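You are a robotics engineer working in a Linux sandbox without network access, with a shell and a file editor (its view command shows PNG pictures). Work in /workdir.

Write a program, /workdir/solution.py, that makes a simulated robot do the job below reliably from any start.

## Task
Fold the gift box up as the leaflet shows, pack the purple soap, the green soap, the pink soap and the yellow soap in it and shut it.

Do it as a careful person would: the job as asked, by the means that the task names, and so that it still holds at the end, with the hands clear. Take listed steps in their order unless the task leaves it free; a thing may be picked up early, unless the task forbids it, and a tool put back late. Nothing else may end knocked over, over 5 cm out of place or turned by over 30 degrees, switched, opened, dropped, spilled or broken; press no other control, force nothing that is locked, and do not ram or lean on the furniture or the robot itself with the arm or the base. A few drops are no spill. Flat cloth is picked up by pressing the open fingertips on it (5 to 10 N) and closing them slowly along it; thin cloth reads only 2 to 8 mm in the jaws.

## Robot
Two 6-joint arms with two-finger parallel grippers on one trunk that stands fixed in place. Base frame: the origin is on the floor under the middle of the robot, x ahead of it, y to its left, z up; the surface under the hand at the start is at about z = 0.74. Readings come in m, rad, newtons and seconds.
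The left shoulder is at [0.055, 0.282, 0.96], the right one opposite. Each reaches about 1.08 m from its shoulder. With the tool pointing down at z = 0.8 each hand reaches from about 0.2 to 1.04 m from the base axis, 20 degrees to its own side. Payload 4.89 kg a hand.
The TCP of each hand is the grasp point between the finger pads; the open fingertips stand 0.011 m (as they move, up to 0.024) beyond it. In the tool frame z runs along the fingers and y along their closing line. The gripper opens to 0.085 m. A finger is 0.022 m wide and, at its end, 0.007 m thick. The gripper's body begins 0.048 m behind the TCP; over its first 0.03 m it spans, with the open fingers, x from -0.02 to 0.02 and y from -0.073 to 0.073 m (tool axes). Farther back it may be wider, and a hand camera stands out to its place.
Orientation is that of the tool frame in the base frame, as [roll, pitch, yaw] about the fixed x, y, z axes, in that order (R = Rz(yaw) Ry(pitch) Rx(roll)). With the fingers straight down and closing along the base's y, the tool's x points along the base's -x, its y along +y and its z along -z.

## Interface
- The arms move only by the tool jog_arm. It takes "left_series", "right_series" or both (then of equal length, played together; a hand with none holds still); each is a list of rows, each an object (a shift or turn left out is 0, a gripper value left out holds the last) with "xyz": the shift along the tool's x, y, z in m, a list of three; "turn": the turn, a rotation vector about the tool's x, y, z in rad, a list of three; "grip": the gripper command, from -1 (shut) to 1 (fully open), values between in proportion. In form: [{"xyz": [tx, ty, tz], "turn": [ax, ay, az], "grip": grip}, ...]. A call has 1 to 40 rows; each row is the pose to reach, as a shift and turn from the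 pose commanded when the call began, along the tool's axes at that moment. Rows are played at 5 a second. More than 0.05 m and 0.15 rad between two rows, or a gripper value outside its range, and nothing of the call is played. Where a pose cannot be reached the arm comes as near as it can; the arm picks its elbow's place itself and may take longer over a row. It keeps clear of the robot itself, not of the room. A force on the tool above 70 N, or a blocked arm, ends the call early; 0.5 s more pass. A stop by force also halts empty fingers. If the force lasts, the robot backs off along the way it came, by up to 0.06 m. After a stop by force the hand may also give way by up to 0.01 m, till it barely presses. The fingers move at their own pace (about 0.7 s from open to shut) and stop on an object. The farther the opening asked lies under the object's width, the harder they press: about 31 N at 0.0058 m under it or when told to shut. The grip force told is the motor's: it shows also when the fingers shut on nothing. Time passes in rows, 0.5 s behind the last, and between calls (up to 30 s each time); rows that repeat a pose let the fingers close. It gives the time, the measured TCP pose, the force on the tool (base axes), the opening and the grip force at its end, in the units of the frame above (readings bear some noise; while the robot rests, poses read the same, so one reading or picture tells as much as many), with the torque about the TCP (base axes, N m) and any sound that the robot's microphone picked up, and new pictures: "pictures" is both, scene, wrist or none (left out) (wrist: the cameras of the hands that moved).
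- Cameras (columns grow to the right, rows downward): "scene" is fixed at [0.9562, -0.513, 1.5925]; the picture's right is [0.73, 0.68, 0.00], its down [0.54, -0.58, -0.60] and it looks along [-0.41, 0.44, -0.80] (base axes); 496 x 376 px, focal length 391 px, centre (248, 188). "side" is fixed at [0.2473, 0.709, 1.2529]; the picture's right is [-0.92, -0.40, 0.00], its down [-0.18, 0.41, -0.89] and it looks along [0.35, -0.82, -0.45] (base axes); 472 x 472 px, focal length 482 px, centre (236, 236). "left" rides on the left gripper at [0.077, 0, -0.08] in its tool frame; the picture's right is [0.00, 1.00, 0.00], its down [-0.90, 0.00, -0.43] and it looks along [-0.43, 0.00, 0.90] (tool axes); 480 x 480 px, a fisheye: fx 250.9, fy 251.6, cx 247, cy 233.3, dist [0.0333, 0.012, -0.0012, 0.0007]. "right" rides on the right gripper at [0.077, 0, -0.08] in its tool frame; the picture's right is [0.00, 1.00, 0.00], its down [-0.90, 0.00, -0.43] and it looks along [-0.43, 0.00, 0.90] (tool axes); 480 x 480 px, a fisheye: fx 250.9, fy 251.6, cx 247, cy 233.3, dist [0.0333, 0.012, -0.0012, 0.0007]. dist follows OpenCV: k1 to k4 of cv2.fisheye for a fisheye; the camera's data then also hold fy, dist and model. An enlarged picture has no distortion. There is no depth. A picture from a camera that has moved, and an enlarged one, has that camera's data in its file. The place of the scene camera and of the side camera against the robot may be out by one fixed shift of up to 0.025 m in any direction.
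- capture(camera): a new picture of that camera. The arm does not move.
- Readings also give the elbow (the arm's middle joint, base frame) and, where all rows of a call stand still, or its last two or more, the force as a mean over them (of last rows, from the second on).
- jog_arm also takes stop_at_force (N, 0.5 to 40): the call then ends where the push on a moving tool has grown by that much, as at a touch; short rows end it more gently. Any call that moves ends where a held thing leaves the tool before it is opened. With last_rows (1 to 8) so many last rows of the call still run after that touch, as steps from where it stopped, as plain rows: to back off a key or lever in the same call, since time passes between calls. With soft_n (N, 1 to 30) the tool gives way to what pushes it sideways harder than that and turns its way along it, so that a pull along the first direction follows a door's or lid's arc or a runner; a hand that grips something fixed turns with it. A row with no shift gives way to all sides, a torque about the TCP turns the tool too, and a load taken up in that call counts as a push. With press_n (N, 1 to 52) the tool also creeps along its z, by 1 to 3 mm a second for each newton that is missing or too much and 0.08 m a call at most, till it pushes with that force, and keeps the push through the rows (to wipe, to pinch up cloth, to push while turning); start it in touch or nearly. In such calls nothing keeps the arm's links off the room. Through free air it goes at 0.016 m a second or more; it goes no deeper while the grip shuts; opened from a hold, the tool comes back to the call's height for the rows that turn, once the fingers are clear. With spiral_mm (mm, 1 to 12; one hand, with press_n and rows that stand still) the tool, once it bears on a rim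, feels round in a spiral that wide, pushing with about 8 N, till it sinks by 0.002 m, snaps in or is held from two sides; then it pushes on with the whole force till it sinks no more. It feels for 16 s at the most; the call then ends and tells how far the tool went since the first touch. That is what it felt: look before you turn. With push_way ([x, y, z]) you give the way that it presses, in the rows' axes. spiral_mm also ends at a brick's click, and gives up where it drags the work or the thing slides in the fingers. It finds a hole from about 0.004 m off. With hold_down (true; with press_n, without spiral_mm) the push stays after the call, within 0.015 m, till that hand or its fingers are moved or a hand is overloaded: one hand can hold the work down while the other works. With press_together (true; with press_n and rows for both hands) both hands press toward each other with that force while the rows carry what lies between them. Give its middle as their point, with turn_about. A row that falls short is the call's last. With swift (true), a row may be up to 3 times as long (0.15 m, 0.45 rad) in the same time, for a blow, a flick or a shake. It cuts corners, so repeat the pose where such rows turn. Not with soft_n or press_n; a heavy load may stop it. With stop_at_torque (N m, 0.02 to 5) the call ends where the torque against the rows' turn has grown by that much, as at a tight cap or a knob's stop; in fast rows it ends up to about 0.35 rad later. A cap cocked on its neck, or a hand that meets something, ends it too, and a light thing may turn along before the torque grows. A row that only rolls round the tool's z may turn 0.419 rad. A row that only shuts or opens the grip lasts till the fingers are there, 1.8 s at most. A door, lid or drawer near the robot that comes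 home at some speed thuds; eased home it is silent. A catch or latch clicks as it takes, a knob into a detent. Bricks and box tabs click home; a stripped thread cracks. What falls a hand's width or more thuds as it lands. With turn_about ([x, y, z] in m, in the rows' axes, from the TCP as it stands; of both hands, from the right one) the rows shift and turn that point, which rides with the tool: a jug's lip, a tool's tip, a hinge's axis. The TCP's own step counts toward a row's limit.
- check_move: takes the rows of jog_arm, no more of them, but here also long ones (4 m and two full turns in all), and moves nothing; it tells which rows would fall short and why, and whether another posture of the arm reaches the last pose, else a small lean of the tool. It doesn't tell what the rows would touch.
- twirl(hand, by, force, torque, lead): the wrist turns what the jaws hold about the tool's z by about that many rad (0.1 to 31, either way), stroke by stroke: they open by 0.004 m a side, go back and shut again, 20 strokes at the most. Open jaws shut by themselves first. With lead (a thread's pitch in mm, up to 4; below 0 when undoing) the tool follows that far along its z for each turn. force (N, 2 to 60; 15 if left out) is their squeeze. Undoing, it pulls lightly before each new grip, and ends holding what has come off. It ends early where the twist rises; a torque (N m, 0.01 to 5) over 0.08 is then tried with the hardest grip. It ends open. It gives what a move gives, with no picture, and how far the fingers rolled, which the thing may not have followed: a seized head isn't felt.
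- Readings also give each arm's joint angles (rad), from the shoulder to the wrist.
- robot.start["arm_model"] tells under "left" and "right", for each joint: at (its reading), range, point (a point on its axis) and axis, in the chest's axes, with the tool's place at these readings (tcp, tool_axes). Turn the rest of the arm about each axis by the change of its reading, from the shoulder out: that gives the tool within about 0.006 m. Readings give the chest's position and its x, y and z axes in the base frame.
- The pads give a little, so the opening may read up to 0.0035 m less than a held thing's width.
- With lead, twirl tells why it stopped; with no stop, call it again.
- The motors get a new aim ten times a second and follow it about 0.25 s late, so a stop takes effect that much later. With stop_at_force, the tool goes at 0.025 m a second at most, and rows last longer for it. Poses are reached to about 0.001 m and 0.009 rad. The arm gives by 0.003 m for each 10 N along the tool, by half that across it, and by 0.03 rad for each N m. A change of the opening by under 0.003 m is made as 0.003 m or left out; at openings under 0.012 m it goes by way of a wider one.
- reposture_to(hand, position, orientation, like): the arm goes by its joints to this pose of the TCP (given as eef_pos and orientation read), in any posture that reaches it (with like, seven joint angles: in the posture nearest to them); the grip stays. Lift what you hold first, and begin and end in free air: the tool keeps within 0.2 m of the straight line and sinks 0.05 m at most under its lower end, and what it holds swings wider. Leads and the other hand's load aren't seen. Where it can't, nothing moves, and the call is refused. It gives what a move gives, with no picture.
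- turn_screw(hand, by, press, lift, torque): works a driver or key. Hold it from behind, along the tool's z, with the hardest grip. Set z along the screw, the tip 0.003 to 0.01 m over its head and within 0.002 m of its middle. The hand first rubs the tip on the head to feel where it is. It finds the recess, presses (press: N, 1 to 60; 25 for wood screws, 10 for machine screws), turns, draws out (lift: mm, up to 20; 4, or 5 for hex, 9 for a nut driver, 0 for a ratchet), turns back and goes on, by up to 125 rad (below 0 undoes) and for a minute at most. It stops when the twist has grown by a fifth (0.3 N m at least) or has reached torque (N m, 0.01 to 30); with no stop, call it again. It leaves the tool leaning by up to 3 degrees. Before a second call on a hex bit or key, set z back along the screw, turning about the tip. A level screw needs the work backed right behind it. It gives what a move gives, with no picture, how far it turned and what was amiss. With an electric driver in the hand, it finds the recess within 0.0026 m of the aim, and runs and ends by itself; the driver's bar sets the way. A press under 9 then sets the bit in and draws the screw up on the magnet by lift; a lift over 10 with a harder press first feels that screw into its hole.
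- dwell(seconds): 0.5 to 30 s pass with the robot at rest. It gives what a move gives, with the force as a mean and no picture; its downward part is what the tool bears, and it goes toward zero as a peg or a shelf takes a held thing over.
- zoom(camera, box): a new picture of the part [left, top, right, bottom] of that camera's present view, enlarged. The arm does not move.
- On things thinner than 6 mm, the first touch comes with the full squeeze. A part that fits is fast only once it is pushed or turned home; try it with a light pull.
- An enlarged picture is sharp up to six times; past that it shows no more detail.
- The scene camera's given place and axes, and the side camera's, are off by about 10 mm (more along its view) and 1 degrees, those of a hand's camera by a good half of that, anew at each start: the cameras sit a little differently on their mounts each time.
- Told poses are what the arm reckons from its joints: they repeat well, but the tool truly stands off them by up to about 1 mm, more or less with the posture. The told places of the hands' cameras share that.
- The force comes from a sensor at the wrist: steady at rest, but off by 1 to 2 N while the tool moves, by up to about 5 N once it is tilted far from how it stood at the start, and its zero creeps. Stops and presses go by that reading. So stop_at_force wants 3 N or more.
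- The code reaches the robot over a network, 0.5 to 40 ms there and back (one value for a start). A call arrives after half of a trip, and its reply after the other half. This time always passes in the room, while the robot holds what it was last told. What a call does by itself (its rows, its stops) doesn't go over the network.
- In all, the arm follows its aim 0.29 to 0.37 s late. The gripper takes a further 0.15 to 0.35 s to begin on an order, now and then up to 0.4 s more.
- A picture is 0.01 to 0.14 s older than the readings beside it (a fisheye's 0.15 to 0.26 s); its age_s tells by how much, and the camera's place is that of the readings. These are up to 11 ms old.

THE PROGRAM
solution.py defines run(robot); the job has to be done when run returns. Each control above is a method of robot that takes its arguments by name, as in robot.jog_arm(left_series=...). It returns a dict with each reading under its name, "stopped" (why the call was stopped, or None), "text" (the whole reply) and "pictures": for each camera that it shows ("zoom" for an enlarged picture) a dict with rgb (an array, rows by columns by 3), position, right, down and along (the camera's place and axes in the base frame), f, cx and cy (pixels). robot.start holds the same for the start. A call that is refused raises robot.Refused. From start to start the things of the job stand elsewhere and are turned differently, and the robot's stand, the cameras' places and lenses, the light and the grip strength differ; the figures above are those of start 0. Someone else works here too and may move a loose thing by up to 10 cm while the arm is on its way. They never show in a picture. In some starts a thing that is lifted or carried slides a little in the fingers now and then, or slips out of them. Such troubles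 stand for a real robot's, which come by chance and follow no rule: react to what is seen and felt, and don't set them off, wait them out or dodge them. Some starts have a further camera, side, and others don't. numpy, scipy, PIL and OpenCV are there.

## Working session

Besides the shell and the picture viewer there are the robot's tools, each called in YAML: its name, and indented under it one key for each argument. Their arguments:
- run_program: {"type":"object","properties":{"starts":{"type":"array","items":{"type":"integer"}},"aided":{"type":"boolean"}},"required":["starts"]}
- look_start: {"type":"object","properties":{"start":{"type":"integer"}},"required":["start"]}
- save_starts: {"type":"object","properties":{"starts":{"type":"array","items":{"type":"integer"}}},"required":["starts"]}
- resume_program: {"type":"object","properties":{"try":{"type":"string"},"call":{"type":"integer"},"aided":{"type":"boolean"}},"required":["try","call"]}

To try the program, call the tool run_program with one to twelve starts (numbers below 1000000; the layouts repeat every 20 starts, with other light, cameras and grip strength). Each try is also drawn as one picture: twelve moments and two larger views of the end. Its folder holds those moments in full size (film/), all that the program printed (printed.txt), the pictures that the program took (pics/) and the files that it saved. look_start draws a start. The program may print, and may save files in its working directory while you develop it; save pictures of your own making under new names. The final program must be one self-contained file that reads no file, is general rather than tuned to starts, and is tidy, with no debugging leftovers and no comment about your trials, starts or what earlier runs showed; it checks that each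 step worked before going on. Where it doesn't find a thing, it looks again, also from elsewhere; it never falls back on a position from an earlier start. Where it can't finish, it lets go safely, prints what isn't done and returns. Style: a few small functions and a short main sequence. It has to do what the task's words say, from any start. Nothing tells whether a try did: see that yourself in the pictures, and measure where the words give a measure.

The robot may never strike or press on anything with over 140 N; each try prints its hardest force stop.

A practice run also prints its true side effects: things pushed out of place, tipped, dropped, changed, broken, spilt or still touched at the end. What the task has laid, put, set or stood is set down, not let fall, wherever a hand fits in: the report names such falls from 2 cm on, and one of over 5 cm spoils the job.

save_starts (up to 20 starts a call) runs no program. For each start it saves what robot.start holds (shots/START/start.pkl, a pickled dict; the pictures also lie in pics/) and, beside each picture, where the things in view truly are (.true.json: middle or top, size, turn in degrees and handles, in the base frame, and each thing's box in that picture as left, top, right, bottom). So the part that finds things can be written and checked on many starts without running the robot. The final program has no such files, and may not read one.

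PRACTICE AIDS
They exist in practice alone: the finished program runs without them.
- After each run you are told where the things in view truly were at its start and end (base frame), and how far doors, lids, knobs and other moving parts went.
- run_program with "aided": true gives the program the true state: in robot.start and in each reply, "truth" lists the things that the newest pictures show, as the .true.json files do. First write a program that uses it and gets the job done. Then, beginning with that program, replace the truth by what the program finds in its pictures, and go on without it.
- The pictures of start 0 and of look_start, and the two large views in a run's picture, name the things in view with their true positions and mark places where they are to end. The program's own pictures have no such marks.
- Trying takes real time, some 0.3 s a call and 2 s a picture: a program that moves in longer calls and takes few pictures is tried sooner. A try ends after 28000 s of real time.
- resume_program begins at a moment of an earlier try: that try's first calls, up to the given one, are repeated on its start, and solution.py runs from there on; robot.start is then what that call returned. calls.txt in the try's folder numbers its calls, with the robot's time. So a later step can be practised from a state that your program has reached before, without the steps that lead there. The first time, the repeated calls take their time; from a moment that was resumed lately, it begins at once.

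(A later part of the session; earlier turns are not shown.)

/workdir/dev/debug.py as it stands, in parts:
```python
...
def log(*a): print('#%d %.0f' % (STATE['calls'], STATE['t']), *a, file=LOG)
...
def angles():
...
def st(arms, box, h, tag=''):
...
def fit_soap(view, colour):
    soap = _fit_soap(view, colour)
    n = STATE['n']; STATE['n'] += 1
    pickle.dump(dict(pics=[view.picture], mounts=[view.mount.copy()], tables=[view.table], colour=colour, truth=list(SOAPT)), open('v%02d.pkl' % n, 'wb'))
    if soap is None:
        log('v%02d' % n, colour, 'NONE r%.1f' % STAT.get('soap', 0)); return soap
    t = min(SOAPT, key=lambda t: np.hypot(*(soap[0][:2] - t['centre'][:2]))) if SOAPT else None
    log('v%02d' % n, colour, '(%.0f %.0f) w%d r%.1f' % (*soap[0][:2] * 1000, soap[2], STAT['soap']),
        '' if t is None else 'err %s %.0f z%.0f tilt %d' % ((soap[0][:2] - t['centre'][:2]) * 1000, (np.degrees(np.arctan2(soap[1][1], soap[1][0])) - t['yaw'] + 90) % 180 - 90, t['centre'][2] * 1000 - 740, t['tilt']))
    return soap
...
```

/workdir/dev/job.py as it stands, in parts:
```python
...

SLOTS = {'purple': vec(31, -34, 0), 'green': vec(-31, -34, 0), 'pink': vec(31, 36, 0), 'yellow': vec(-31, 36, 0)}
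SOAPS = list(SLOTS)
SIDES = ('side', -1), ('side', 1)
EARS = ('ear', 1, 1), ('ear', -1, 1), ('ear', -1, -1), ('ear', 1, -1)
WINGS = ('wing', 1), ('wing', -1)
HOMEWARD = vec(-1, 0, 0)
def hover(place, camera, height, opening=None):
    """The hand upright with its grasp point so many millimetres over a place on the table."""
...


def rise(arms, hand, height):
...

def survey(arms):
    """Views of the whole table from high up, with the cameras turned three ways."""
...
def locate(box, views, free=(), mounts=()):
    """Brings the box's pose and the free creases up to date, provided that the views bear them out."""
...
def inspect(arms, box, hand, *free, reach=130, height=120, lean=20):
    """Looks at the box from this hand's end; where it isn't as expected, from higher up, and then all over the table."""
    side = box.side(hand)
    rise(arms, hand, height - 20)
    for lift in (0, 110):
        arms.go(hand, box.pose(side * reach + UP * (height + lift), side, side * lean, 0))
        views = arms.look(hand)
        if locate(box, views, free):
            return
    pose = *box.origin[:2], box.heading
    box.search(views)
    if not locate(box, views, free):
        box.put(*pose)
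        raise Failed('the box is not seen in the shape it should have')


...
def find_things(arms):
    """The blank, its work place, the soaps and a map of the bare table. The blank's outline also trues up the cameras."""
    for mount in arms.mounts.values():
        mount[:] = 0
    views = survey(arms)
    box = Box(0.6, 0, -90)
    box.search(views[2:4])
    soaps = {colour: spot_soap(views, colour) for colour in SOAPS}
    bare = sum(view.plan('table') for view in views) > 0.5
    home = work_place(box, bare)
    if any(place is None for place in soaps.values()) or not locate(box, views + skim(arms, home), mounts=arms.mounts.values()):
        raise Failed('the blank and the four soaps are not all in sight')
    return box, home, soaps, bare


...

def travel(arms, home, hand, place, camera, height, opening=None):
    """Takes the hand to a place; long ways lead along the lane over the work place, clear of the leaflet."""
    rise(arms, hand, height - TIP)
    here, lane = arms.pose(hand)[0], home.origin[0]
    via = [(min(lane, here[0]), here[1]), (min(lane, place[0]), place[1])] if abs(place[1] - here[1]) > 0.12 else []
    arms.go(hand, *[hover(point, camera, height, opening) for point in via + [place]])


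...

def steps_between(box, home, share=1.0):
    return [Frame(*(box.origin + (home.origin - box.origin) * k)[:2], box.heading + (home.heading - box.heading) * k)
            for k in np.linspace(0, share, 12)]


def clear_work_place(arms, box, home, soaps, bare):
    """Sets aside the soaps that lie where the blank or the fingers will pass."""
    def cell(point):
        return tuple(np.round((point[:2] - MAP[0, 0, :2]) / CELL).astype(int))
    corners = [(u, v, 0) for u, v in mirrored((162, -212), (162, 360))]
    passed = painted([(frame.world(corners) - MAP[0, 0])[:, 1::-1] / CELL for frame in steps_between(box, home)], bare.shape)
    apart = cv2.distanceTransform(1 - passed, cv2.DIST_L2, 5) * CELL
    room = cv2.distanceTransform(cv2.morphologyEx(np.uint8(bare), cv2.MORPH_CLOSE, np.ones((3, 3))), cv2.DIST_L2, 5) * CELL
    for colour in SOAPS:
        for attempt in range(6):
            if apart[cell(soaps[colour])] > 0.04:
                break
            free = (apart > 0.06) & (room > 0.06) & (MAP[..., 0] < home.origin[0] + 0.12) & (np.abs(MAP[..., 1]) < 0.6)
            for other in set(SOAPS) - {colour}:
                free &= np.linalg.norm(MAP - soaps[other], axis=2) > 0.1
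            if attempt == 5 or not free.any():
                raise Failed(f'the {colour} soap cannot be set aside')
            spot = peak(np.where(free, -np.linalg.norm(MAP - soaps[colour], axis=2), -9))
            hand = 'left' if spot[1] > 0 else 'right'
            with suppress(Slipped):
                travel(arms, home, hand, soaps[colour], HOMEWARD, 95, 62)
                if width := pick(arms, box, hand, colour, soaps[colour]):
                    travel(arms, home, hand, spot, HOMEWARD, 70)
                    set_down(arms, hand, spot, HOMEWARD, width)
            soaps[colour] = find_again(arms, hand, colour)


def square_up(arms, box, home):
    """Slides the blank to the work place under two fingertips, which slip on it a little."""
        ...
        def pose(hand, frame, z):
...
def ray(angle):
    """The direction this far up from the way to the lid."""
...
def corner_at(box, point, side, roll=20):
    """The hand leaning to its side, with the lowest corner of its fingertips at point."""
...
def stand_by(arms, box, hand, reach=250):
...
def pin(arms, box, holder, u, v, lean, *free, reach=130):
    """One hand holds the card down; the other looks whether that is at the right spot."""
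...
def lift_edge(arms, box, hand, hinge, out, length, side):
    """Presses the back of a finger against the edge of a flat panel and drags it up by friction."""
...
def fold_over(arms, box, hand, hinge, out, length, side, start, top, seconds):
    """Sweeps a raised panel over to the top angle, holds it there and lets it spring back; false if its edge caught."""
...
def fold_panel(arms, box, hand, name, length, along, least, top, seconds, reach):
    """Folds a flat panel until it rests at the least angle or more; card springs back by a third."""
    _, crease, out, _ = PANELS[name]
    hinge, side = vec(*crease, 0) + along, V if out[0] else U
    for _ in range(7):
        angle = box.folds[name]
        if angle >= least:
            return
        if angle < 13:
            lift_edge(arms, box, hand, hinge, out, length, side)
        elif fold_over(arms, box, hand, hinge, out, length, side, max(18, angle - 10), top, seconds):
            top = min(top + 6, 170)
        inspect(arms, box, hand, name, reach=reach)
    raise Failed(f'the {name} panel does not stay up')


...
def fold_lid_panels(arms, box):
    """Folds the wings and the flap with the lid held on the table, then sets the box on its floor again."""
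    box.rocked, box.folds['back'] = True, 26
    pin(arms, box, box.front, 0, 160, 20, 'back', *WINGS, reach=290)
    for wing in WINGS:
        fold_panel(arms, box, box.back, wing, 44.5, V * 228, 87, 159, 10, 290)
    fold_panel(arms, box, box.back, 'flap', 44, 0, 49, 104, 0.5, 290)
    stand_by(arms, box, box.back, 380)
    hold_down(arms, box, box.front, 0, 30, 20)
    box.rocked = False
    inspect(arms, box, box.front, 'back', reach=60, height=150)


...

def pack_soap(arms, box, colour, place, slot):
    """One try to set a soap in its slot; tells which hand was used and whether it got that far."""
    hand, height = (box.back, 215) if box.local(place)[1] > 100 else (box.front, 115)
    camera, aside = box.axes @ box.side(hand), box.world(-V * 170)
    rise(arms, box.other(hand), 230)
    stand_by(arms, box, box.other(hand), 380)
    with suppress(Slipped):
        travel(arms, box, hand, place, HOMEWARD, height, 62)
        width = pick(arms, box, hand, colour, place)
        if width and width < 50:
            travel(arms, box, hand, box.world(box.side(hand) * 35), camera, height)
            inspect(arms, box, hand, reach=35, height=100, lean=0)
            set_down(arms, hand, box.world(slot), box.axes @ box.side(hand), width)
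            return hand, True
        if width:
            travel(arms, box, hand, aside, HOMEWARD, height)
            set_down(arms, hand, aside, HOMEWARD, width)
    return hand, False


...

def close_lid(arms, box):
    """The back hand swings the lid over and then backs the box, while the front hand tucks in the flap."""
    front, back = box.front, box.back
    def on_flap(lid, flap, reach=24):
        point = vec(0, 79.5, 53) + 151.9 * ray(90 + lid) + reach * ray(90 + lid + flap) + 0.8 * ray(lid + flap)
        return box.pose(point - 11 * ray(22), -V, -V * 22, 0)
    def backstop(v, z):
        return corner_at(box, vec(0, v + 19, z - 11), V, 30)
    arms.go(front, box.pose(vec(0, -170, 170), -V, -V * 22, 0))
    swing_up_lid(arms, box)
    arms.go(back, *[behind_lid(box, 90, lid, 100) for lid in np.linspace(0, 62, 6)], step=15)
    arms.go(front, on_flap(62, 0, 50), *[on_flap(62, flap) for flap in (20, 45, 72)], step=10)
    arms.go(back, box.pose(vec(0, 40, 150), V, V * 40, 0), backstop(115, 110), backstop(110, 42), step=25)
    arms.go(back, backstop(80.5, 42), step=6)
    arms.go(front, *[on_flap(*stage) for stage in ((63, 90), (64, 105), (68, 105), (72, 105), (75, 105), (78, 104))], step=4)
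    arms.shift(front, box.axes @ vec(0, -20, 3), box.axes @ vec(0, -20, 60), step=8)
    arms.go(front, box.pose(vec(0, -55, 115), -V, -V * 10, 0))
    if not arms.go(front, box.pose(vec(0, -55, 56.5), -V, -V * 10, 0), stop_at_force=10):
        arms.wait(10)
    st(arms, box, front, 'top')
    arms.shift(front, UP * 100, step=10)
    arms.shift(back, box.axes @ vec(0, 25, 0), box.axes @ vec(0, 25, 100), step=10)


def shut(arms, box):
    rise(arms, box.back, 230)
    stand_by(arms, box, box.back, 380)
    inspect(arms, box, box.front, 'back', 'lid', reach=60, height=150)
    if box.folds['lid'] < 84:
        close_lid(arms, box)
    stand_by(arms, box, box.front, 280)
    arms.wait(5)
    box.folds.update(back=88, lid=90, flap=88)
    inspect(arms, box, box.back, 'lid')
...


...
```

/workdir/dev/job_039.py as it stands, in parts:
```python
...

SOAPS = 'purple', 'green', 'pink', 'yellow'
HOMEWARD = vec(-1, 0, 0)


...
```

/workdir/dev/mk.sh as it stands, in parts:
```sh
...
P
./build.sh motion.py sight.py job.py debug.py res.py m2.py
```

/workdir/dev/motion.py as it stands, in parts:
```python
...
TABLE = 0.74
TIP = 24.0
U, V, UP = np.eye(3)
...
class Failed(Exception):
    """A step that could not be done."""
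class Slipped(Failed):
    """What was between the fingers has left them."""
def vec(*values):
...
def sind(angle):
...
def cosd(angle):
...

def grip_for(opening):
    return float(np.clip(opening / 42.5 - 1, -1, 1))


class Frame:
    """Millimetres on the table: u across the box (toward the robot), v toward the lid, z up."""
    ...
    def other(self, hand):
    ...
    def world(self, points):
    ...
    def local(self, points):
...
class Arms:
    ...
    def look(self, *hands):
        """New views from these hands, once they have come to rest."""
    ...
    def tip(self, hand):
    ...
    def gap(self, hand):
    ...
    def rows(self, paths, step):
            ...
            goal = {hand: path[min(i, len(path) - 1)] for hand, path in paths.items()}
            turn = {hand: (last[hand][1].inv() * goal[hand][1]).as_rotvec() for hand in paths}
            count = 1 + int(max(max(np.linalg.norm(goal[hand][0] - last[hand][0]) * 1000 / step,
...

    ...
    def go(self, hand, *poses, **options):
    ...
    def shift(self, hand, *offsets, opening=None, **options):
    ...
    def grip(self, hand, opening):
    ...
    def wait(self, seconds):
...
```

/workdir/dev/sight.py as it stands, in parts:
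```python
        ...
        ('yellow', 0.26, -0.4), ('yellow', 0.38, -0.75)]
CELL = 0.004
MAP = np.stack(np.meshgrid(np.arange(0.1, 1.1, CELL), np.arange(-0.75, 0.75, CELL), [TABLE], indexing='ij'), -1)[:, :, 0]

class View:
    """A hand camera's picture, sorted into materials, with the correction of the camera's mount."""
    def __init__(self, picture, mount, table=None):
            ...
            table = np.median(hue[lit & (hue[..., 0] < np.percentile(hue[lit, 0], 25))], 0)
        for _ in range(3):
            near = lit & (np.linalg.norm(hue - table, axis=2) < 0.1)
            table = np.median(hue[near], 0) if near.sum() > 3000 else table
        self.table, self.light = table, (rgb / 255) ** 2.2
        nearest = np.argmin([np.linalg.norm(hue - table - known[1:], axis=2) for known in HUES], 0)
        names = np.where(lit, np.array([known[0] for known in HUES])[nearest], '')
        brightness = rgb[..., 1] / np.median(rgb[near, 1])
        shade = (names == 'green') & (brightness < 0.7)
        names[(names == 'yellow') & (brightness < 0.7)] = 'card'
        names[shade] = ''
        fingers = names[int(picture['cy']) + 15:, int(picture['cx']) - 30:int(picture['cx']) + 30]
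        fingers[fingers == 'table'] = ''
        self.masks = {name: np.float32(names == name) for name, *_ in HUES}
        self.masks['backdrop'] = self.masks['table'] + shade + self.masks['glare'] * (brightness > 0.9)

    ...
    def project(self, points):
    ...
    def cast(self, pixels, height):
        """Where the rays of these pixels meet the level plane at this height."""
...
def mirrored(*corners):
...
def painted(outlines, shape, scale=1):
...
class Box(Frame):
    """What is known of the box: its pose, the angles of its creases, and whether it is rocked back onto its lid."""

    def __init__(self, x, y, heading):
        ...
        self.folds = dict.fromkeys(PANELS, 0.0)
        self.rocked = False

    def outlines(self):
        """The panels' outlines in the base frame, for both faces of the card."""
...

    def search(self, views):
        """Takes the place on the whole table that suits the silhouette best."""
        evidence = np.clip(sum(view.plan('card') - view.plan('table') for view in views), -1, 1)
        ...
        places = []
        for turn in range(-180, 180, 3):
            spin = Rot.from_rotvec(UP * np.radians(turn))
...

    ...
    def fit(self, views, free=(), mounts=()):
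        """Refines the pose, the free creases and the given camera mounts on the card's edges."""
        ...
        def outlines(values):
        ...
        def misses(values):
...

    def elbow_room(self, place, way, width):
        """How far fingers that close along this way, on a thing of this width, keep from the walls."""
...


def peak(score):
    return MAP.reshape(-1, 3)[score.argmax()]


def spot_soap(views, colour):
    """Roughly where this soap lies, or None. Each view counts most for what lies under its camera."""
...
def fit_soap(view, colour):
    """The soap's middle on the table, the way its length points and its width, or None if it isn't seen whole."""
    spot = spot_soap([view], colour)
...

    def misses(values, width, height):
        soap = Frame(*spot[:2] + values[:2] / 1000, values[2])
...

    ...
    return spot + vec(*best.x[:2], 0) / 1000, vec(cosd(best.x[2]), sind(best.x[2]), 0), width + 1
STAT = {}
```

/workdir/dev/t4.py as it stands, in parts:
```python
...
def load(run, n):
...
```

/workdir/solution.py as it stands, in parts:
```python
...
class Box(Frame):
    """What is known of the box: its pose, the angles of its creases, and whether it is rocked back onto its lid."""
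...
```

```bash
cd /workdir
for s in 115 122 124 126 130 138; do echo $s $(grep "NONE" runs/045_start$s/log.txt | awk '{print $3":"$4":"$6}' | head -12); done; cat dev/t8.py; cd dev; python3 t11.py 045_start130:46 045_start130:50 045_start115:$(grep NONE ../runs/045_start115/log.txt | head -1 | awk '{print substr($3,2)}') 045_start126:$(grep NONE ../runs/045_start126/log.txt | head -1 | awk '{print substr($3,2)}')
```

```text
115 v44:green:r3.7
122
124 v42:purple:r7.6 v63:pink:r8.4 v82:yellow:r10.1 v83:yellow:r10.0 v85:yellow:r3.1 v86:yellow:r2.7 v88:yellow:r3.1 v89:yellow:r2.5 v91:yellow:r3.2 v92:yellow:r2.5 v94:yellow:r3.1 v95:yellow:r2.6
126 v44:purple:r3.4 v82:pink:r8.4 v94:yellow:r0.6 v95:yellow:r0.6 v97:yellow:r2.9 v98:yellow:r2.3 v100:yellow:r2.9 v101:yellow:r2.4 v103:yellow:r2.8 v104:yellow:r2.5 v106:yellow:r2.7 v107:yellow:r2.3
130 v46:green:r3.5 v47:green:r3.4 v50:green:r3.6
138 v45:green:r4.3 v47:green:r4.3 v50:green:r4.2 v51:green:r3.3 v53:green:r4.4 v56:green:r4.1
from t4 import *
ims = []
for a in sys.argv[1:]:
    run, n = a.split(':'); d = load(run, int(n)); v = d['views'][0]
    im = v.picture['rgb'][..., ::-1].copy(); m = im.copy(); m[v.masks[d['colour']] > 0] = (255, 0, 255)
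    ims.append(np.vstack([im[:330], m[:330]])); print(a, fit_soap(v, d['colour']), STAT.get('soap'))
cv2.imwrite('t.png', np.hstack(ims))
```

View /workdir/dev/t.png

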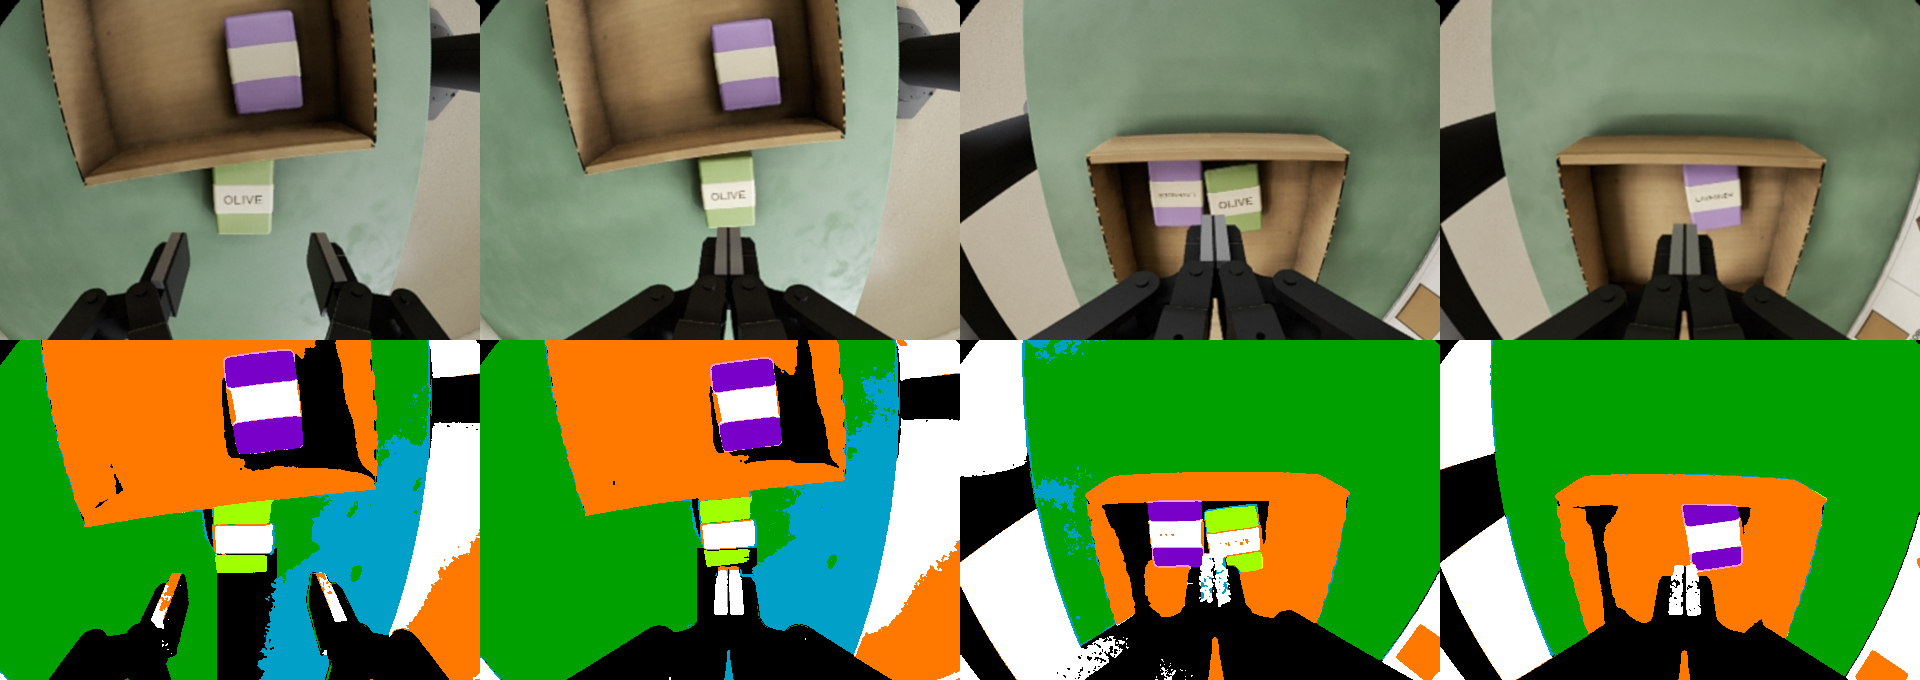

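```bash
cd /workdir/dev; python3 - <<'P'
import pickle, glob
s = pickle.load(open(sorted(glob.glob('/workdir/shots/*/start.pkl'))[0], 'rb'))
m = s['arm_model']['left']
print(m.keys() if hasattr(m, 'keys') else type(m))
for k, v in m.items():
    print(k, v if not isinstance(v, list) or not isinstance(v[0], dict) else [(round(j['at'], 2), j['range']) for j in v])
P
cat > t18.py <<'P'
# how much card lies just outside the fitted silhouette, for good and bad fits
from t4 import *
import glob
from multiprocessing import Pool
def one(f):
    d = pickle.load(open(f, 'rb'))
    if 'after' not in d or 'gift box' not in d['truth'] or d['before'][1] == d['after'][1]: return None
    views = [View(p, m, t) for p, m, t in zip(d['pics'], d['mounts'], d['tables'])]
    box = Box(*d['after'][1]); box.folds.update(d['after'][0]); box.rocked = d.get('rocked', False)
    ring = card = table = 0
    for v in views:
        shape = painted([v.project(l) for l in box.outlines()], v.light.shape[:2])
        band = cv2.dilate(shape, np.ones((31, 31))) - cv2.dilate(shape, np.ones((9, 9)))
        ring += band.sum(); card += (band * v.masks['card']).sum(); table += (band * v.masks['backdrop']).sum()
    err = np.hypot(*box.local(np.array(d['truth']['gift box']['centre']))[:2])
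    return f[14:-4], card / max(1, card + table), card / len(views), err, d['free']
if __name__ == '__main__':
    with Pool(2) as p: R = [r for r in p.map(one, sorted(sum([glob.glob('/workdir/runs/%s_start*/v*.pkl' % r) for r in ('039', '040', '045')], [])), 8) if r]
    print(len(R), np.percentile([r[1] for r in R], [50, 90, 95, 99]))
    for r in sorted(R, key=lambda r: -r[1])[:45]: print(r[0], '%.2f %d err %.0f' % r[1:4], r[4])
    print('big errors:', [(r[0], round(r[1], 2), round(r[3])) for r in R if r[3] > 9])
P
timeout 560 python3 t18.py
```

```text
dict_keys(['at', 'range', 'point', 'axis', 'slides', 'tcp', 'tool_axes'])
at [0.03735, 0.03368, 0.0, 1.7003, 1.73416, 1.57045, 0.03735]
range [[-2.96706, 2.96706], [-1.65806, 1.95477], [0.0, 0.0], [0.03491, 2.86234], [-1.15192, 4.76475], [-2.96706, 2.96706], [-3.05433, 3.05433]]
point [[0.06, 0.42, 0.0], [0.0548, 0.2821, 0.0], [0.0548, 0.2821, 0.0], [0.074, 0.4125, 0.4248], [0.4606, 0.398, 0.361], [0.4558, 0.2711, 0.361], [0.5558, 0.2673, 0.2611]]
axis [[0.0, 0.0, -1.0], [0.0374, 0.9993, 0.0], [0.0, 0.0, 0.0], [0.0374, 0.9993, 0.0], [-0.0374, -0.9993, 0.0], [0.9993, -0.0374, 0.0002], [-0.0002, 0.0003, 1.0]]
slides [False, False, False, False, False, False, False]
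tcp [0.5558, 0.2673, 0.119]
tool_axes [[-1.0, 0.0001, -0.0002], [0.0001, 1.0, -0.0003], [0.0002, -0.0003, -1.0]]
880 [0.   0.01 0.06 0.24]
045_start136/v05 0.45 4326 err 2 (('side', -1),)
045_start136/v07 0.41 3582 err 1 (('side', 1),)
045_start136/v06 0.41 3608 err 2 (('side', 1),)
045_start136/v08 0.41 3579 err 2 (('side', 1),)
045_start136/v09 0.41 3565 err 2 (('side', 1),)
045_start136/v04 0.29 3062 err 3 (('side', -1), ('side', 1))
045_start130/v35 0.28 1898 err 2 (('wing', -1),)
045_start130/v33 0.26 1902 err 1 (('wing', 1),)
045_start130/v34 0.25 1916 err 2 (('wing', -1),)
045_start130/v28 0.24 1931 err 2 ('flap',)
045_start130/v31 0.24 1900 err 2 ('back', ('wing', 1), ('wing', -1))
045_start130/v32 0.23 1913 err 1 (('wing', 1),)
045_start126/v116 0.22 1625 err 238 ('back', 'lid')
045_start138/v29 0.20 2026 err 1 ('back',)
045_start138/v42 0.18 1700 err 0 ()
045_start138/v23 0.13 1256 err 1 ('inner',)
045_start138/v36 0.13 1229 err 0 ('back',)
040_start17/v27 0.12 871 err 9 (('wing', 1),)
045_start138/v18 0.11 1171 err 0 (('side', -1),)
045_start113/v40 0.11 968 err 1 ()
040_start17/v29 0.11 743 err 8 (('wing', -1),)
040_start17/v28 0.10 796 err 8 (('wing', -1),)
040_start17/v25 0.10 846 err 9 ('back', ('wing', 1), ('wing', -1))
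040_start15/v29 0.10 631 err 7 ('front', 'inner')
045_start136/v02 0.10 955 err 2 ()
045_start136/v01 0.10 872 err 2 ()
040_start13/v37 0.09 964 err 1 ()
039_start8/v32 0.09 546 err 10 (('wing', -1),)
040_start17/v23 0.09 737 err 1 ('flap',)
040_start17/v26 0.09 734 err 8 (('wing', 1),)
045_start138/v09 0.09 627 err 2 ()
045_start136/v03 0.09 864 err 1 ()
045_start138/v21 0.09 859 err 1 ('front', 'inner')
045_start138/v19 0.08 804 err 1 (('side', 1),)
040_start17/v30 0.08 515 err 8 ('flap',)
045_start126/v118 0.08 372 err 185 ('lid',)
040_start15/v21 0.08 745 err 1 (('side', 1),)
039_start8/v31 0.08 513 err 8 (('wing', -1),)
045_start138/v10 0.08 738 err 1 ()
045_start130/v30 0.07 627 err 2 ('back',)
045_start138/v25 0.07 733 err 1 ('front',)
040_start15/v23 0.07 669 err 1 ('front', 'inner')
040_start15/v20 0.07 644 err 1 (('side', -1),)
040_start17/v38 0.07 603 err 1 ()
040_start16/v35 0.06 624 err 3 ()
big errors: [('039_start0/v31', np.float32(0.0), 10), ('039_start0/v32', np.float32(0.0), 9), ('039_start0/v33', np.float32(0.0), 10), ('039_start0/v34', np.float32(0.0), 10), ('039_start0/v35', np.float32(0.0), 9), ('039_start0/v36', np.float32(0.0), 9), ('039_start16/v26', np.float32(0.0), 11), ('039_start16/v27', np.float32(0.0), 11), ('039_start16/v28', np.float32(0.0), 11), ('039_start16/v29', np.float32(0.0), 11), ('039_start16/v30', np.float32(0.0), 11), ('039_start16/v31', np.float32(0.0), 11), ('039_start16/v32', np.float32(0.01), 10), ('039_start3/v34', np.float32(0.0), 9), ('039_start3/v35', np.float32(0.0), 9), ('039_start8/v32', np.float32(0.09), 10), ('039_start9/v30', np.float32(0.0), 9), ('039_start9/v32', np.float32(0.0), 9), ('039_start9/v34', np.float32(0.0), 9), ('040_start10/v34', np.float32(0.0), 10), ('040_start10/v35', np.float32(0.0), 9), ('040_start11/v31',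 np.float32(0.0), 10), ('040_start11/v32', np.float32(0.0), 9), ('040_start11/v33', np.float32(0.0), 9), ('040_start11/v34', np.float32(0.0), 9), ('040_start16/v26', np.float32(0.0), 11), ('040_start16/v27', np.float32(0.0), 11), ('040_start16/v28', np.float32(0.0), 11), ('040_start16/v29', np.float32(0.0), 12), ('040_start16/v30', np.float32(0.0), 12), ('040_start16/v31', np.float32(0.0), 13), ('040_start18/v30', np.float32(0.0), 9), ('040_start19/v29', np.float32(0.0), 9), ('040_start7/v32', np.float32(0.0), 10), ('040_start7/v33', np.float32(0.0), 10), ('040_start7/v34', np.float32(0.0), 10), ('040_start7/v35', np.float32(0.0), 10), ('040_start7/v36', np.float32(0.0), 10), ('040_start7/v37', np.float32(0.0), 10), ('045_start122/v29', np.float32(0.0), 9), ('045_start122/v30', np.float32(0.0), 10), ('045_start126/v116', np.float32(0.22), 238), ('045_start126/v118', np.float32(0.08), 185)]
```

```bash
cd /workdir/dev; python3 t11.py 045_start138:29 045_start138:23 045_start130:33 045_start136:2
```

```text
(no output)
```

View /workdir/dev/t.png

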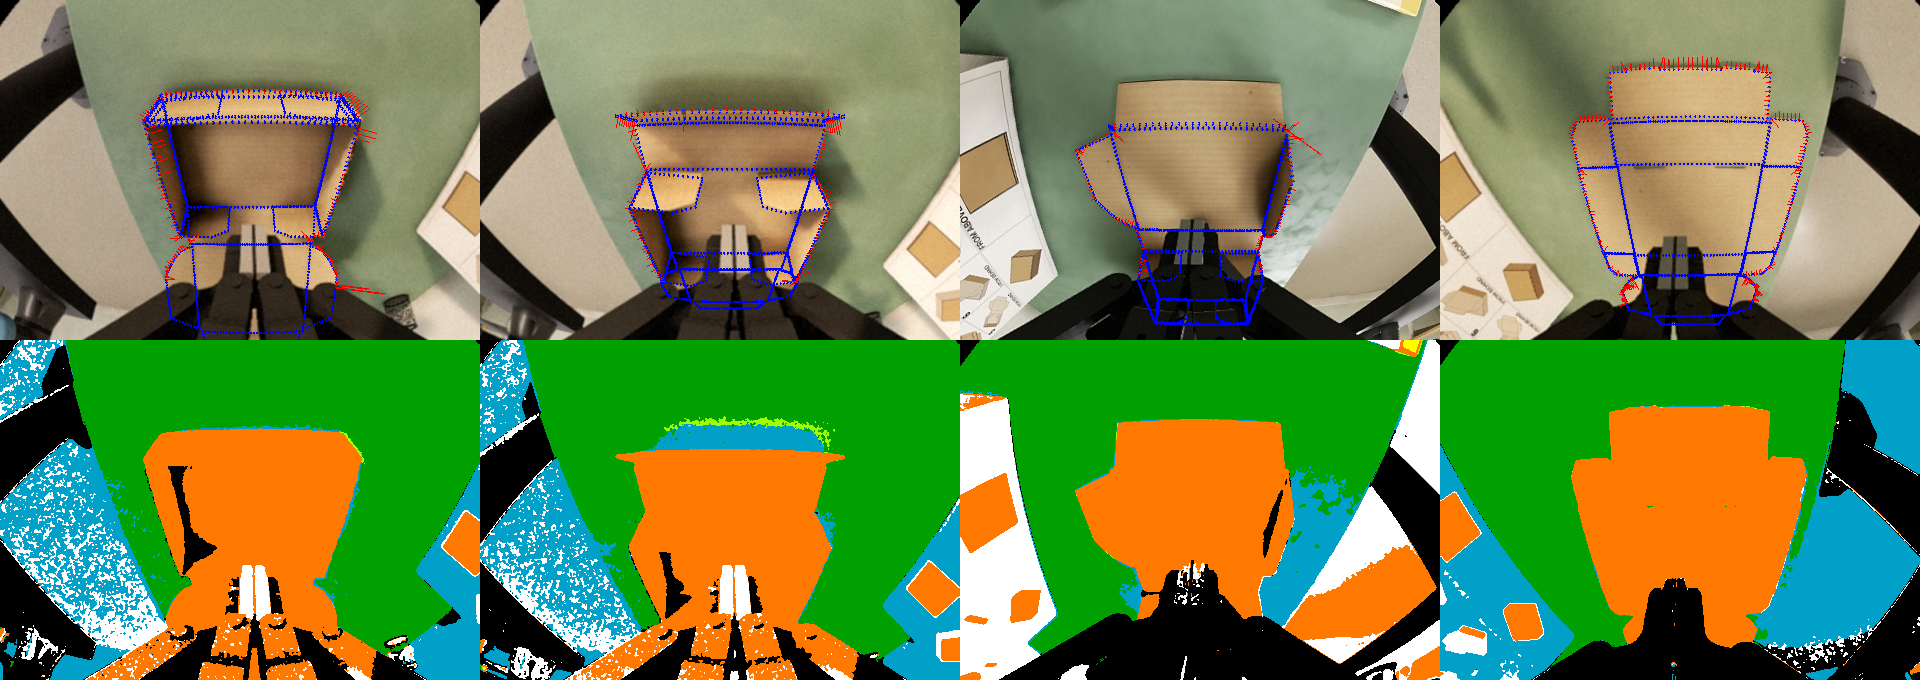

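```bash
cd /workdir/dev; cp job.py job_045.py; cp sight.py sight_046.py; cp motion.py motion_045.py; python3 - <<'P'
import re
def sub(s, a, b):
    assert s.count(a) == 1, (s.count(a), a)
    return s.replace(a, b)
def cut(s, a, b, new):
    i, j = s.index(a), s.index(b)
    return s[:i] + new + s[j:]

m = open('motion.py').read()
m = sub(m, '''def grip_for(opening):''', '''def turn_between(start, goal):
    """The turn from one attitude to another; a half turn takes the camera round the robot's side, as the wrist needs."""
    turn = (start.inv() * goal).as_rotvec()
    angle = np.linalg.norm(turn)
    if angle > 2 and (start * Rot.from_rotvec(turn / 2)).apply(U)[0] > 0:
        return turn * (1 - 2 * np.pi / angle)
    return turn


def grip_for(opening):''')
m = sub(m, "turn = {hand: (last[hand][1].inv() * goal[hand][1]).as_rotvec() for hand in paths}", "turn = {hand: turn_between(last[hand][1], goal[hand][1]) for hand in paths}")
open('motion.py', 'w').write(m)

s = open('sight.py').read()
s = sub(s, '''        fingers = names[int(picture['cy']) + 15:, int(picture['cx']) - 30:int(picture['cx']) + 30]
        fingers[fingers == 'table'] = ''
''', '''        row, column = np.indices(lit.shape) - vec(picture['cy'], picture['cx'])[:, None, None]
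        pads = (row > 15) & (np.abs(column) < 30) & (names == 'table')
        links = (row > 50) & (brightness < 0.5) & (names == 'card')
        names[pads | links] = ''
''')
s = sub(s, '''    def search(self, views):
        """Takes the place on the whole table that suits the silhouette best."""''', '''    def search(self, views, turns=45):
        """Takes the place on the whole table that suits the silhouette best, turned by so many degrees at most."""''')
s = sub(s, "for turn in range(-180, 180, 3):", "for turn in range(-turns, turns, 3):")
s = cut(s, "    def elbow_room(self", "def peak(score)", '''    def in_the_way(self, place, way, width):
        """How much of the walls and the packed soaps lies under fingers that close along this way on this width."""
        steps = np.arange(width / 2, width / 2 + 19, 2)
        fingers = [self.local(place + (way * step + np.cross(UP, way) * edge) / 1000)
                   for step in (*steps, *-steps) for edge in (-11, 0, 11)]
        walls = sum(abs(max(abs(u) - 86, abs(v) - 78)) < 3 for u, v, _ in fingers) if self.folds['top'] else 0
        return walls + sum(np.all(np.abs(point - soap)[:2] < (18, 28)) for point in fingers for soap in self.packed.values())


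''')
s = sub(s, "        self.rocked = False\n", "        self.rocked = False\n        self.packed = {}\n")
s = sub(s, '''"""What is known of the box: its pose, the angles of its creases, and whether it is rocked back onto its lid."""''',
 '''"""What is known of the box: its pose, its creases' angles, whether it is rocked back onto its lid, and what it holds."""''')
s = sub(s, "CELL = 0.004\n", "# A soap's width, length and top: flat, on another soap, on its edge, on its end.\nSTANCES = (42, 62, 20), (42, 62, 40), (20, 62, 42), (20, 42, 62)\nCELL = 0.004\n")
s = sub(s, '''the way its length points and its width, or None''', '''the way its length points and its stance, or None''')
s = cut(s, "    def misses(values, width, height):", "STAT = {}", '''    def misses(values, width, length, top):
        soap = Frame(*spot[:2] + values[:2] / 1000, values[2])
        corners = np.array(mirrored((width - 1, length - 2), (width - 1, 2 - length))) / 2
        face, foot = (((view.cast(view.project(soap.world([(u, v, z) for u, v in corners])), TABLE + 0.02) - spot) @ ways).max(0)
                      for z in (top, 0))
        return seen - np.clip(seen, face, np.maximum(face, foot))

    fits = [(least_squares(misses, vec(0, 0, angle), args=stance), stance) for stance in STANCES for angle in (0, 60, 120)]
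    best, stance = min(fits, key=lambda fit: fit[0].cost + 15 * (fit[1] != STANCES[0]))
    STAT['soap'] = np.sqrt(np.mean(best.fun ** 2)); STAT['costs'] = [min(f[0].cost for f in fits if f[1] == k) for k in STANCES]
    if np.abs(best.fun).max() > 7:
        return None
    return spot + vec(*best.x[:2], 0) / 1000, vec(cosd(best.x[2]), sind(best.x[2]), 0), stance
''')
open('sight.py', 'w').write(s)

j = open('job.py').read()
j = sub(j, '''SLOTS = {'purple': vec(31, -34, 0), 'green': vec(-31, -34, 0), 'pink': vec(31, 36, 0), 'yellow': vec(-31, 36, 0)}
SOAPS = list(SLOTS)
''', '''SOAPS = 'purple', 'green', 'pink', 'yellow'
SLOTS = [vec(u, v, 0) for u in (-31, 31) for v in (-34, 36)]
''')
j = sub(j, "    box.search(views[2:4])\n", "    box.search(views[2:4], 180)\n")
j = sub(j, "        box.search(views)\n        if not locate(box, views):\n            continue", "        box.search(views, 180)\n        if not locate(box, views):\n            continue")
j = cut(j, "def travel(arms", "def steps_between", '''def travel(arms, hand, lane, place, camera, height, opening=None):
    """Takes the hand to a place; long ways lead along a lane (an x over the work place), clear of the leaflet."""
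    rise(arms, hand, height - TIP)
    here = arms.pose(hand)[0]
    via = [(min(lane, here[0]), here[1]), (min(lane, place[0]), place[1])] if abs(place[1] - here[1]) > 0.12 else []
    arms.go(hand, *[hover(point, camera, height, opening) for point in via + [place]])


def open_side(box, place):
    """The side from which no wall hides a soap at this place."""
    u, v, _ = box.local(place)
    if not box.folds['top'] or max(abs(u), abs(v)) > 150:
        return HOMEWARD
    return box.axes @ V * np.copysign(1, v * max(abs(u) - 86, abs(v) - 78))


def grips(box, middle, along, width, length):
    """The ways to take a soap, those with most room for the fingers first: place, closing way, width, and if it is plain."""
    across = np.cross(UP, along)
    ways = [(middle + along * shift * length, across, width, not shift) for shift in (0, 0.00025, -0.00025)]
    return sorted(ways + [(middle, along, length, False)], key=lambda grip: box.in_the_way(*grip[:3]))


def pick(arms, box, hand, colour, place):
    """Grips the soap; tells its stance and whether it is held plainly across its middle, or None."""
    missed = 0
    for _ in range(6):
        arms.go(hand, hover(place, open_side(box, place), 95, 62))
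        soap = fit_soap(*arms.look(hand), colour)
        if soap is None:
            return None
        aimed, (place, along, (width, length, top)) = place, soap
        if np.linalg.norm(place - aimed) < 0.012:
            point, closing, held, plain = grips(box, place, along, width, length)[missed % 4]
            camera = np.cross(UP, closing) * np.copysign(1, closing[1])
            arms.go(hand, hover(point, camera, top + 60, held + 13))
            arms.go(hand, hover(point, camera, top + 9), stop_at_force=6)
            st(arms, box, hand, 'down %d %s' % (held, plain))
            if 1000 * (arms.pose(hand)[0][2] - TABLE) < top + 17:
                arms.grip(hand, 0)
                if abs(arms.gap(hand) - held) < 5:
                    return (width, length, top), plain
                arms.grip(hand, held + 13)
            rise(arms, hand, 70)
            missed += 1
    return None


def set_down(arms, frame, hand, spot, camera, stance):
    """Lowers the soap till it touches, and lets go unless that was too high up. One that stood is leant over to lie flat."""
    lean = 40 if stance[0] < 30 else 0
    def at(z):
        return frame.pose(spot + UP * z, camera, np.cross(camera, UP) * lean)
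    arms.go(hand, at(max(64, frame.local(arms.tip(hand))[2])), at(64))
    arms.go(hand, at(0), stop_at_force=4)
    st(arms, frame, hand, 'set')
    if arms.gap(hand) < 12:
        raise Slipped('the fingers are empty')
    if not lean and frame.local(arms.tip(hand))[2] > 34:
        return False
    arms.grip(hand, arms.gap(hand) + 8)
    arms.shift(hand, arms.pose(hand)[1].apply(-UP * 60))
    return True


def find_again(arms, hand, colour):
    """Where the soap lies now: looked for under the hand, from higher up, and then all over the table."""
    for height in (90, 240):
        rise(arms, hand, height)
        place = spot_soap(arms.look(hand), colour)
        if place is not None:
            return place
    place = spot_soap(survey(arms), colour)
    if place is None:
        raise Failed(f'the {colour} soap is not in sight')
    return place


''')
j = cut(j, "                travel(arms, home, hand, soaps[colour], HOMEWARD, 95, 62)", "            soaps[colour] = find_again(arms, hand, colour)\n\n\ndef square_up", '''                travel(arms, hand, home.origin[0], soaps[colour], HOMEWARD, 95, 62)
                if held := pick(arms, box, hand, colour, soaps[colour]):
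                    travel(arms, hand, home.origin[0], spot, HOMEWARD, held[0][2] + 50)
                    if not set_down(arms, home, hand, home.local(spot), U, held[0]):
                        raise Failed('something lies where the soap is to be set aside')
''')
j = sub(j, '''        if angle < 13:
            lift_edge(arms, box, hand, hinge, out, length, side)
        elif fold_over(arms, box, hand, hinge, out, length, side, max(18, angle - 10), top, seconds):
            top = min(top + 6, 170)
        inspect(arms, box, hand, name, reach=reach)
''', '''        if angle < 13:
            lift_edge(arms, box, hand, hinge, out, length, side)
        elif fold_over(arms, box, hand, hinge, out, length, side, max(18, angle - 10), top, seconds):
            top = min(top + 6, 170)
        inspect(arms, box, hand, name, reach=reach)
        box.folds[name] = min(box.folds[name], 32 if angle < 13 else top)
''')
j = sub(j, "    pin(arms, box, box.front, 0, 160, 20, 'back', *WINGS, reach=290)", "    pin(arms, box, box.front, 0, 160, 20, 'back', 'flap', *WINGS, reach=290)")
j = cut(j, "def pack_soap(", "def close_lid(", '''def free_slot(box, place):
    """Of the slots that no packed soap has taken, the one nearest to this place."""
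    slots = list(SLOTS)
    for soap in [*box.packed.values(), box.local(place)]:
        nearest = slots.pop(np.linalg.norm(slots - soap, axis=1).argmin())
    return nearest


def put_in(arms, box, hand, slot, height):
    """Brings the held soap over its slot, looks where the box stands now, and sets the soap in."""
    side = box.side(hand)
    travel(arms, hand, box.world(slot)[0], box.world(slot), box.axes @ side, height)
    arms.go(hand, box.pose(slot + UP * 100, side))
    if not locate(box, arms.look(hand), ('back', 'lid')):
        inspect(arms, box, hand, 'back', 'lid', reach=35, height=100, lean=0)
    return set_down(arms, box, hand, slot, side, STANCES[0])


def pack_soap(arms, box, hand, colour, place):
    """One try to pack a soap. One that is held awry or does not go in is laid in front of the box, to be taken anew."""
    side, aside, height = box.side(hand), -V * 185, 215 if hand == box.back else 115
    rise(arms, box.other(hand), 230)
    stand_by(arms, box, box.other(hand), 380)
    with suppress(Slipped):
        travel(arms, hand, box.origin[0], place, HOMEWARD, height, 62)
        if held := pick(arms, box, hand, colour, place):
            stance, plain = held
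            if plain and stance[0] > 30 and put_in(arms, box, hand, free_slot(box, place), height):
                return True
            travel(arms, hand, box.origin[0], box.world(aside), box.axes @ side, max(height, stance[2] + 95))
            if not set_down(arms, box, hand, aside, side, stance):
                raise Failed('something lies in front of the box')
    return False


def pack(arms, box, soaps):
    """Packs the soaps that are still out. One that fell into the box is taken up and set down again, if it can be."""
    for colour in [colour for colour in SOAPS if colour not in box.packed]:
        for attempt in range(8):
            hand = box.back if box.local(soaps[colour])[1] > 100 else box.front
            placed = pack_soap(arms, box, hand, colour, soaps[colour])
            soaps[colour] = find_again(arms, hand, colour)
            spot = box.local(soaps[colour])
            log('packed', colour, placed, spot, angles())
            if np.all(np.abs(spot[:2]) < (70, 62)) and (placed or attempt > 3):
                box.packed[colour] = spot
                break
        else:
            raise Failed(f'the {colour} soap is not in the box')


def pick_up_lid(arms, box):
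    """Raises a lid that lies pressed flat by its flap, on which the finger must not slide, and creases the back wall anew."""
    def under_flap(wall, gap=0):
        point = vec(0, 79.5, 0.8) + 204.1 * ray(wall) + 22 * ray(wall + 52)
        return corner_at(box, point + 22 * ray(-40) + V * gap, V, 40)
    arms.go(box.back, corner_at(box, vec(0, 370, 190), V, 40), under_flap(0, 55))
    arms.go(box.back, *[under_flap(wall) for wall in np.linspace(0, 90, 13)], step=15)
    st(arms, box, box.back, 'lid up')
    arms.wait(3)
    arms.go(box.back, *[under_flap(wall) for wall in np.linspace(90, 15, 8)], under_flap(15, 60), step=25)


''')
j = sub(j, '''    rise(arms, box.back, 230)
    stand_by(arms, box, box.back, 380)
    inspect(arms, box, box.front, 'back', 'lid', reach=60, height=150)
    if box.folds['lid'] < 84:
''', '''    for _ in range(3):
        rise(arms, box.back, 230)
        stand_by(arms, box, box.back, 380)
        inspect(arms, box, box.front, 'back', 'lid', reach=60, height=150)
        if box.folds['back'] > 17:
            break
        stand_by(arms, box, box.front)
        pick_up_lid(arms, box)
    else:
        raise Failed('the lid does not come up')
    if box.folds['lid'] < 84:
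''')
open('job.py', 'w').write(j)

d = open('debug.py').read()
d = sub(d, "'(%.0f %.0f) w%d r%.1f' % (*soap[0][:2] * 1000, soap[2], STAT['soap'])", "'(%.0f %.0f) top%d r%.1f' % (*soap[0][:2] * 1000, soap[2][2], STAT['soap'])")
open('debug.py', 'w').write(d)
P
cat > t9.py <<'P'
from t4 import *
import glob
from multiprocessing import Pool
def one(f):
    d = pickle.load(open(f, 'rb'))
    if 'colour' not in d or not d['truth']: return None
    s = fit_soap(View(d['pics'][0], d['mounts'][0], d['tables'][0]), d['colour'])
    if s is None: return None
    t = min(d['truth'], key=lambda t: np.hypot(*(s[0][:2] - t['centre'][:2])))
    return f[14:-4], np.hypot(*(s[0][:2] - t['centre'][:2])) * 1000, s[2][2], round(t['centre'][2] * 1000 - 740), round(t['tilt']), np.round(STAT['costs'])
if __name__ == '__main__':
    with Pool(2) as p: R = [r for r in p.map(one, sorted(sum([glob.glob('/workdir/runs/%s_start*/v*.pkl' % r) for r in sys.argv[1:]], [])), 8) if r]
    want = lambda z, tilt: 20 if z < 16 else 42 if z < 26 else 62 if 60 < tilt < 120 else 40
    print(len(R), 'err', np.percentile([r[1] for r in R], [50, 90, 99]))
    for r in R:
        if r[2] != want(*r[3:5]): print('WRONG', *r)
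    for k in (40, 42, 62): print(k, [(r[0][4:], round(r[1]), r[5].tolist()) for r in R if r[2] == k == want(*r[3:5])][:4])
P
timeout 570 python3 t9.py 039 040 045 | cut -c1-260 | tail -50
```

```text
972 err [1.66 3.29 9.94]
WRONG 039_start0/v43 32.84367218935071 62 10 0 [189. 599.  47.  12.]
WRONG 040_start11/v56 23.16441193224129 20 196 0 [  4.  74. 402. 403.]
WRONG 040_start11/v57 23.594048719413788 20 196 0 [  9. 268. 487. 213.]
WRONG 040_start11/v58 23.501450617186215 20 196 0 [  3. 260. 257. 168.]
WRONG 045_start126/v101 5.701494619310676 20 22 34 [ 61. 171. 575. 399.]
WRONG 045_start126/v102 0.9665552610340896 20 22 34 [ 28. 271.  43. 180.]
WRONG 045_start126/v104 5.311912709275467 20 22 34 [ 63. 165. 562. 395.]
WRONG 045_start126/v105 1.2653493306483208 20 22 34 [ 26. 273.  40. 175.]
WRONG 045_start126/v107 5.530133432892326 20 22 34 [ 65. 164. 584. 417.]
WRONG 045_start126/v96 0.9270697126403171 20 22 34 [ 28. 289.  41. 180.]
WRONG 045_start126/v98 5.5762364703136695 20 22 34 [ 64. 169. 558. 379.]
WRONG 045_start126/v99 1.201408912280534 20 22 34 [ 28. 277.  40. 179.]
WRONG 045_start130/v68 9.93642305476172 42 12 0 [ 74. 377.  56. 104.]
WRONG 045_start130/v69 10.039905354601768 42 12 0 [ 78. 385.  56. 103.]
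WRONG 045_start130/v70 9.946936860025838 42 12 0 [ 74. 377.  56. 104.]
WRONG 045_start130/v72 9.950713198224731 42 12 0 [ 74. 377.  56. 104.]
WRONG 045_start130/v73 9.730010317638444 42 12 0 [ 71. 361.  53. 117.]
WRONG 045_start130/v74 9.571337314074489 42 12 0 [ 62. 334.  47. 119.]
WRONG 045_start138/v45 15.670199070572748 62 12 180 [217. 768. 285.  90.]
WRONG 045_start138/v55 16.926394530504187 62 12 180 [ 59. 550. 113.  32.]
WRONG 045_start138/v56 14.943115538494913 62 12 180 [238. 918. 198.  74.]
40 []
42 [('start122/v44', 2, [288.0, 753.0, 11.0, 19.0]), ('start122/v45', 2, [315.0, 631.0, 1.0, 27.0]), ('start122/v46', 1, [52.0, 333.0, 3.0, 146.0]), ('start122/v47', 1, [70.0, 268.0, 2.0, 253.0])]
62 [('start124/v42', 5, [815.0, 1826.0, 693.0, 101.0]), ('start124/v43', 3, [407.0, 1164.0, 93.0, 3.0]), ('start124/v44', 2, [451.0, 1240.0, 90.0, 4.0]), ('start124/v46', 1, [665.0, 1485.0, 177.0, 4.0])]
```

```bash
cd /workdir/dev; python3 t8.py 039_start0:43 045_start126:102 045_start130:68 045_start138:55 | cut -c1-150
```

```text
039_start0:43 (array([0.56, 0.4 , 0.74]), array([1.  , 0.09, 0.  ]), (20, 42, 62)) 1.000391579481985
045_start126:102 (array([ 0.5 , -0.  ,  0.74]), array([-0.08,  1.  ,  0.  ]), (42, 62, 20)) 1.5199672735435097
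045_start130:68 (array([ 0.67, -0.06,  0.74]), array([0.92, 0.39, 0.  ]), (20, 62, 42)) 2.161204019536954
045_start138:55 (array([0.65, 0.05, 0.74]), array([-0.07,  1.  ,  0.  ]), (20, 42, 62)) 1.631217494960689
```

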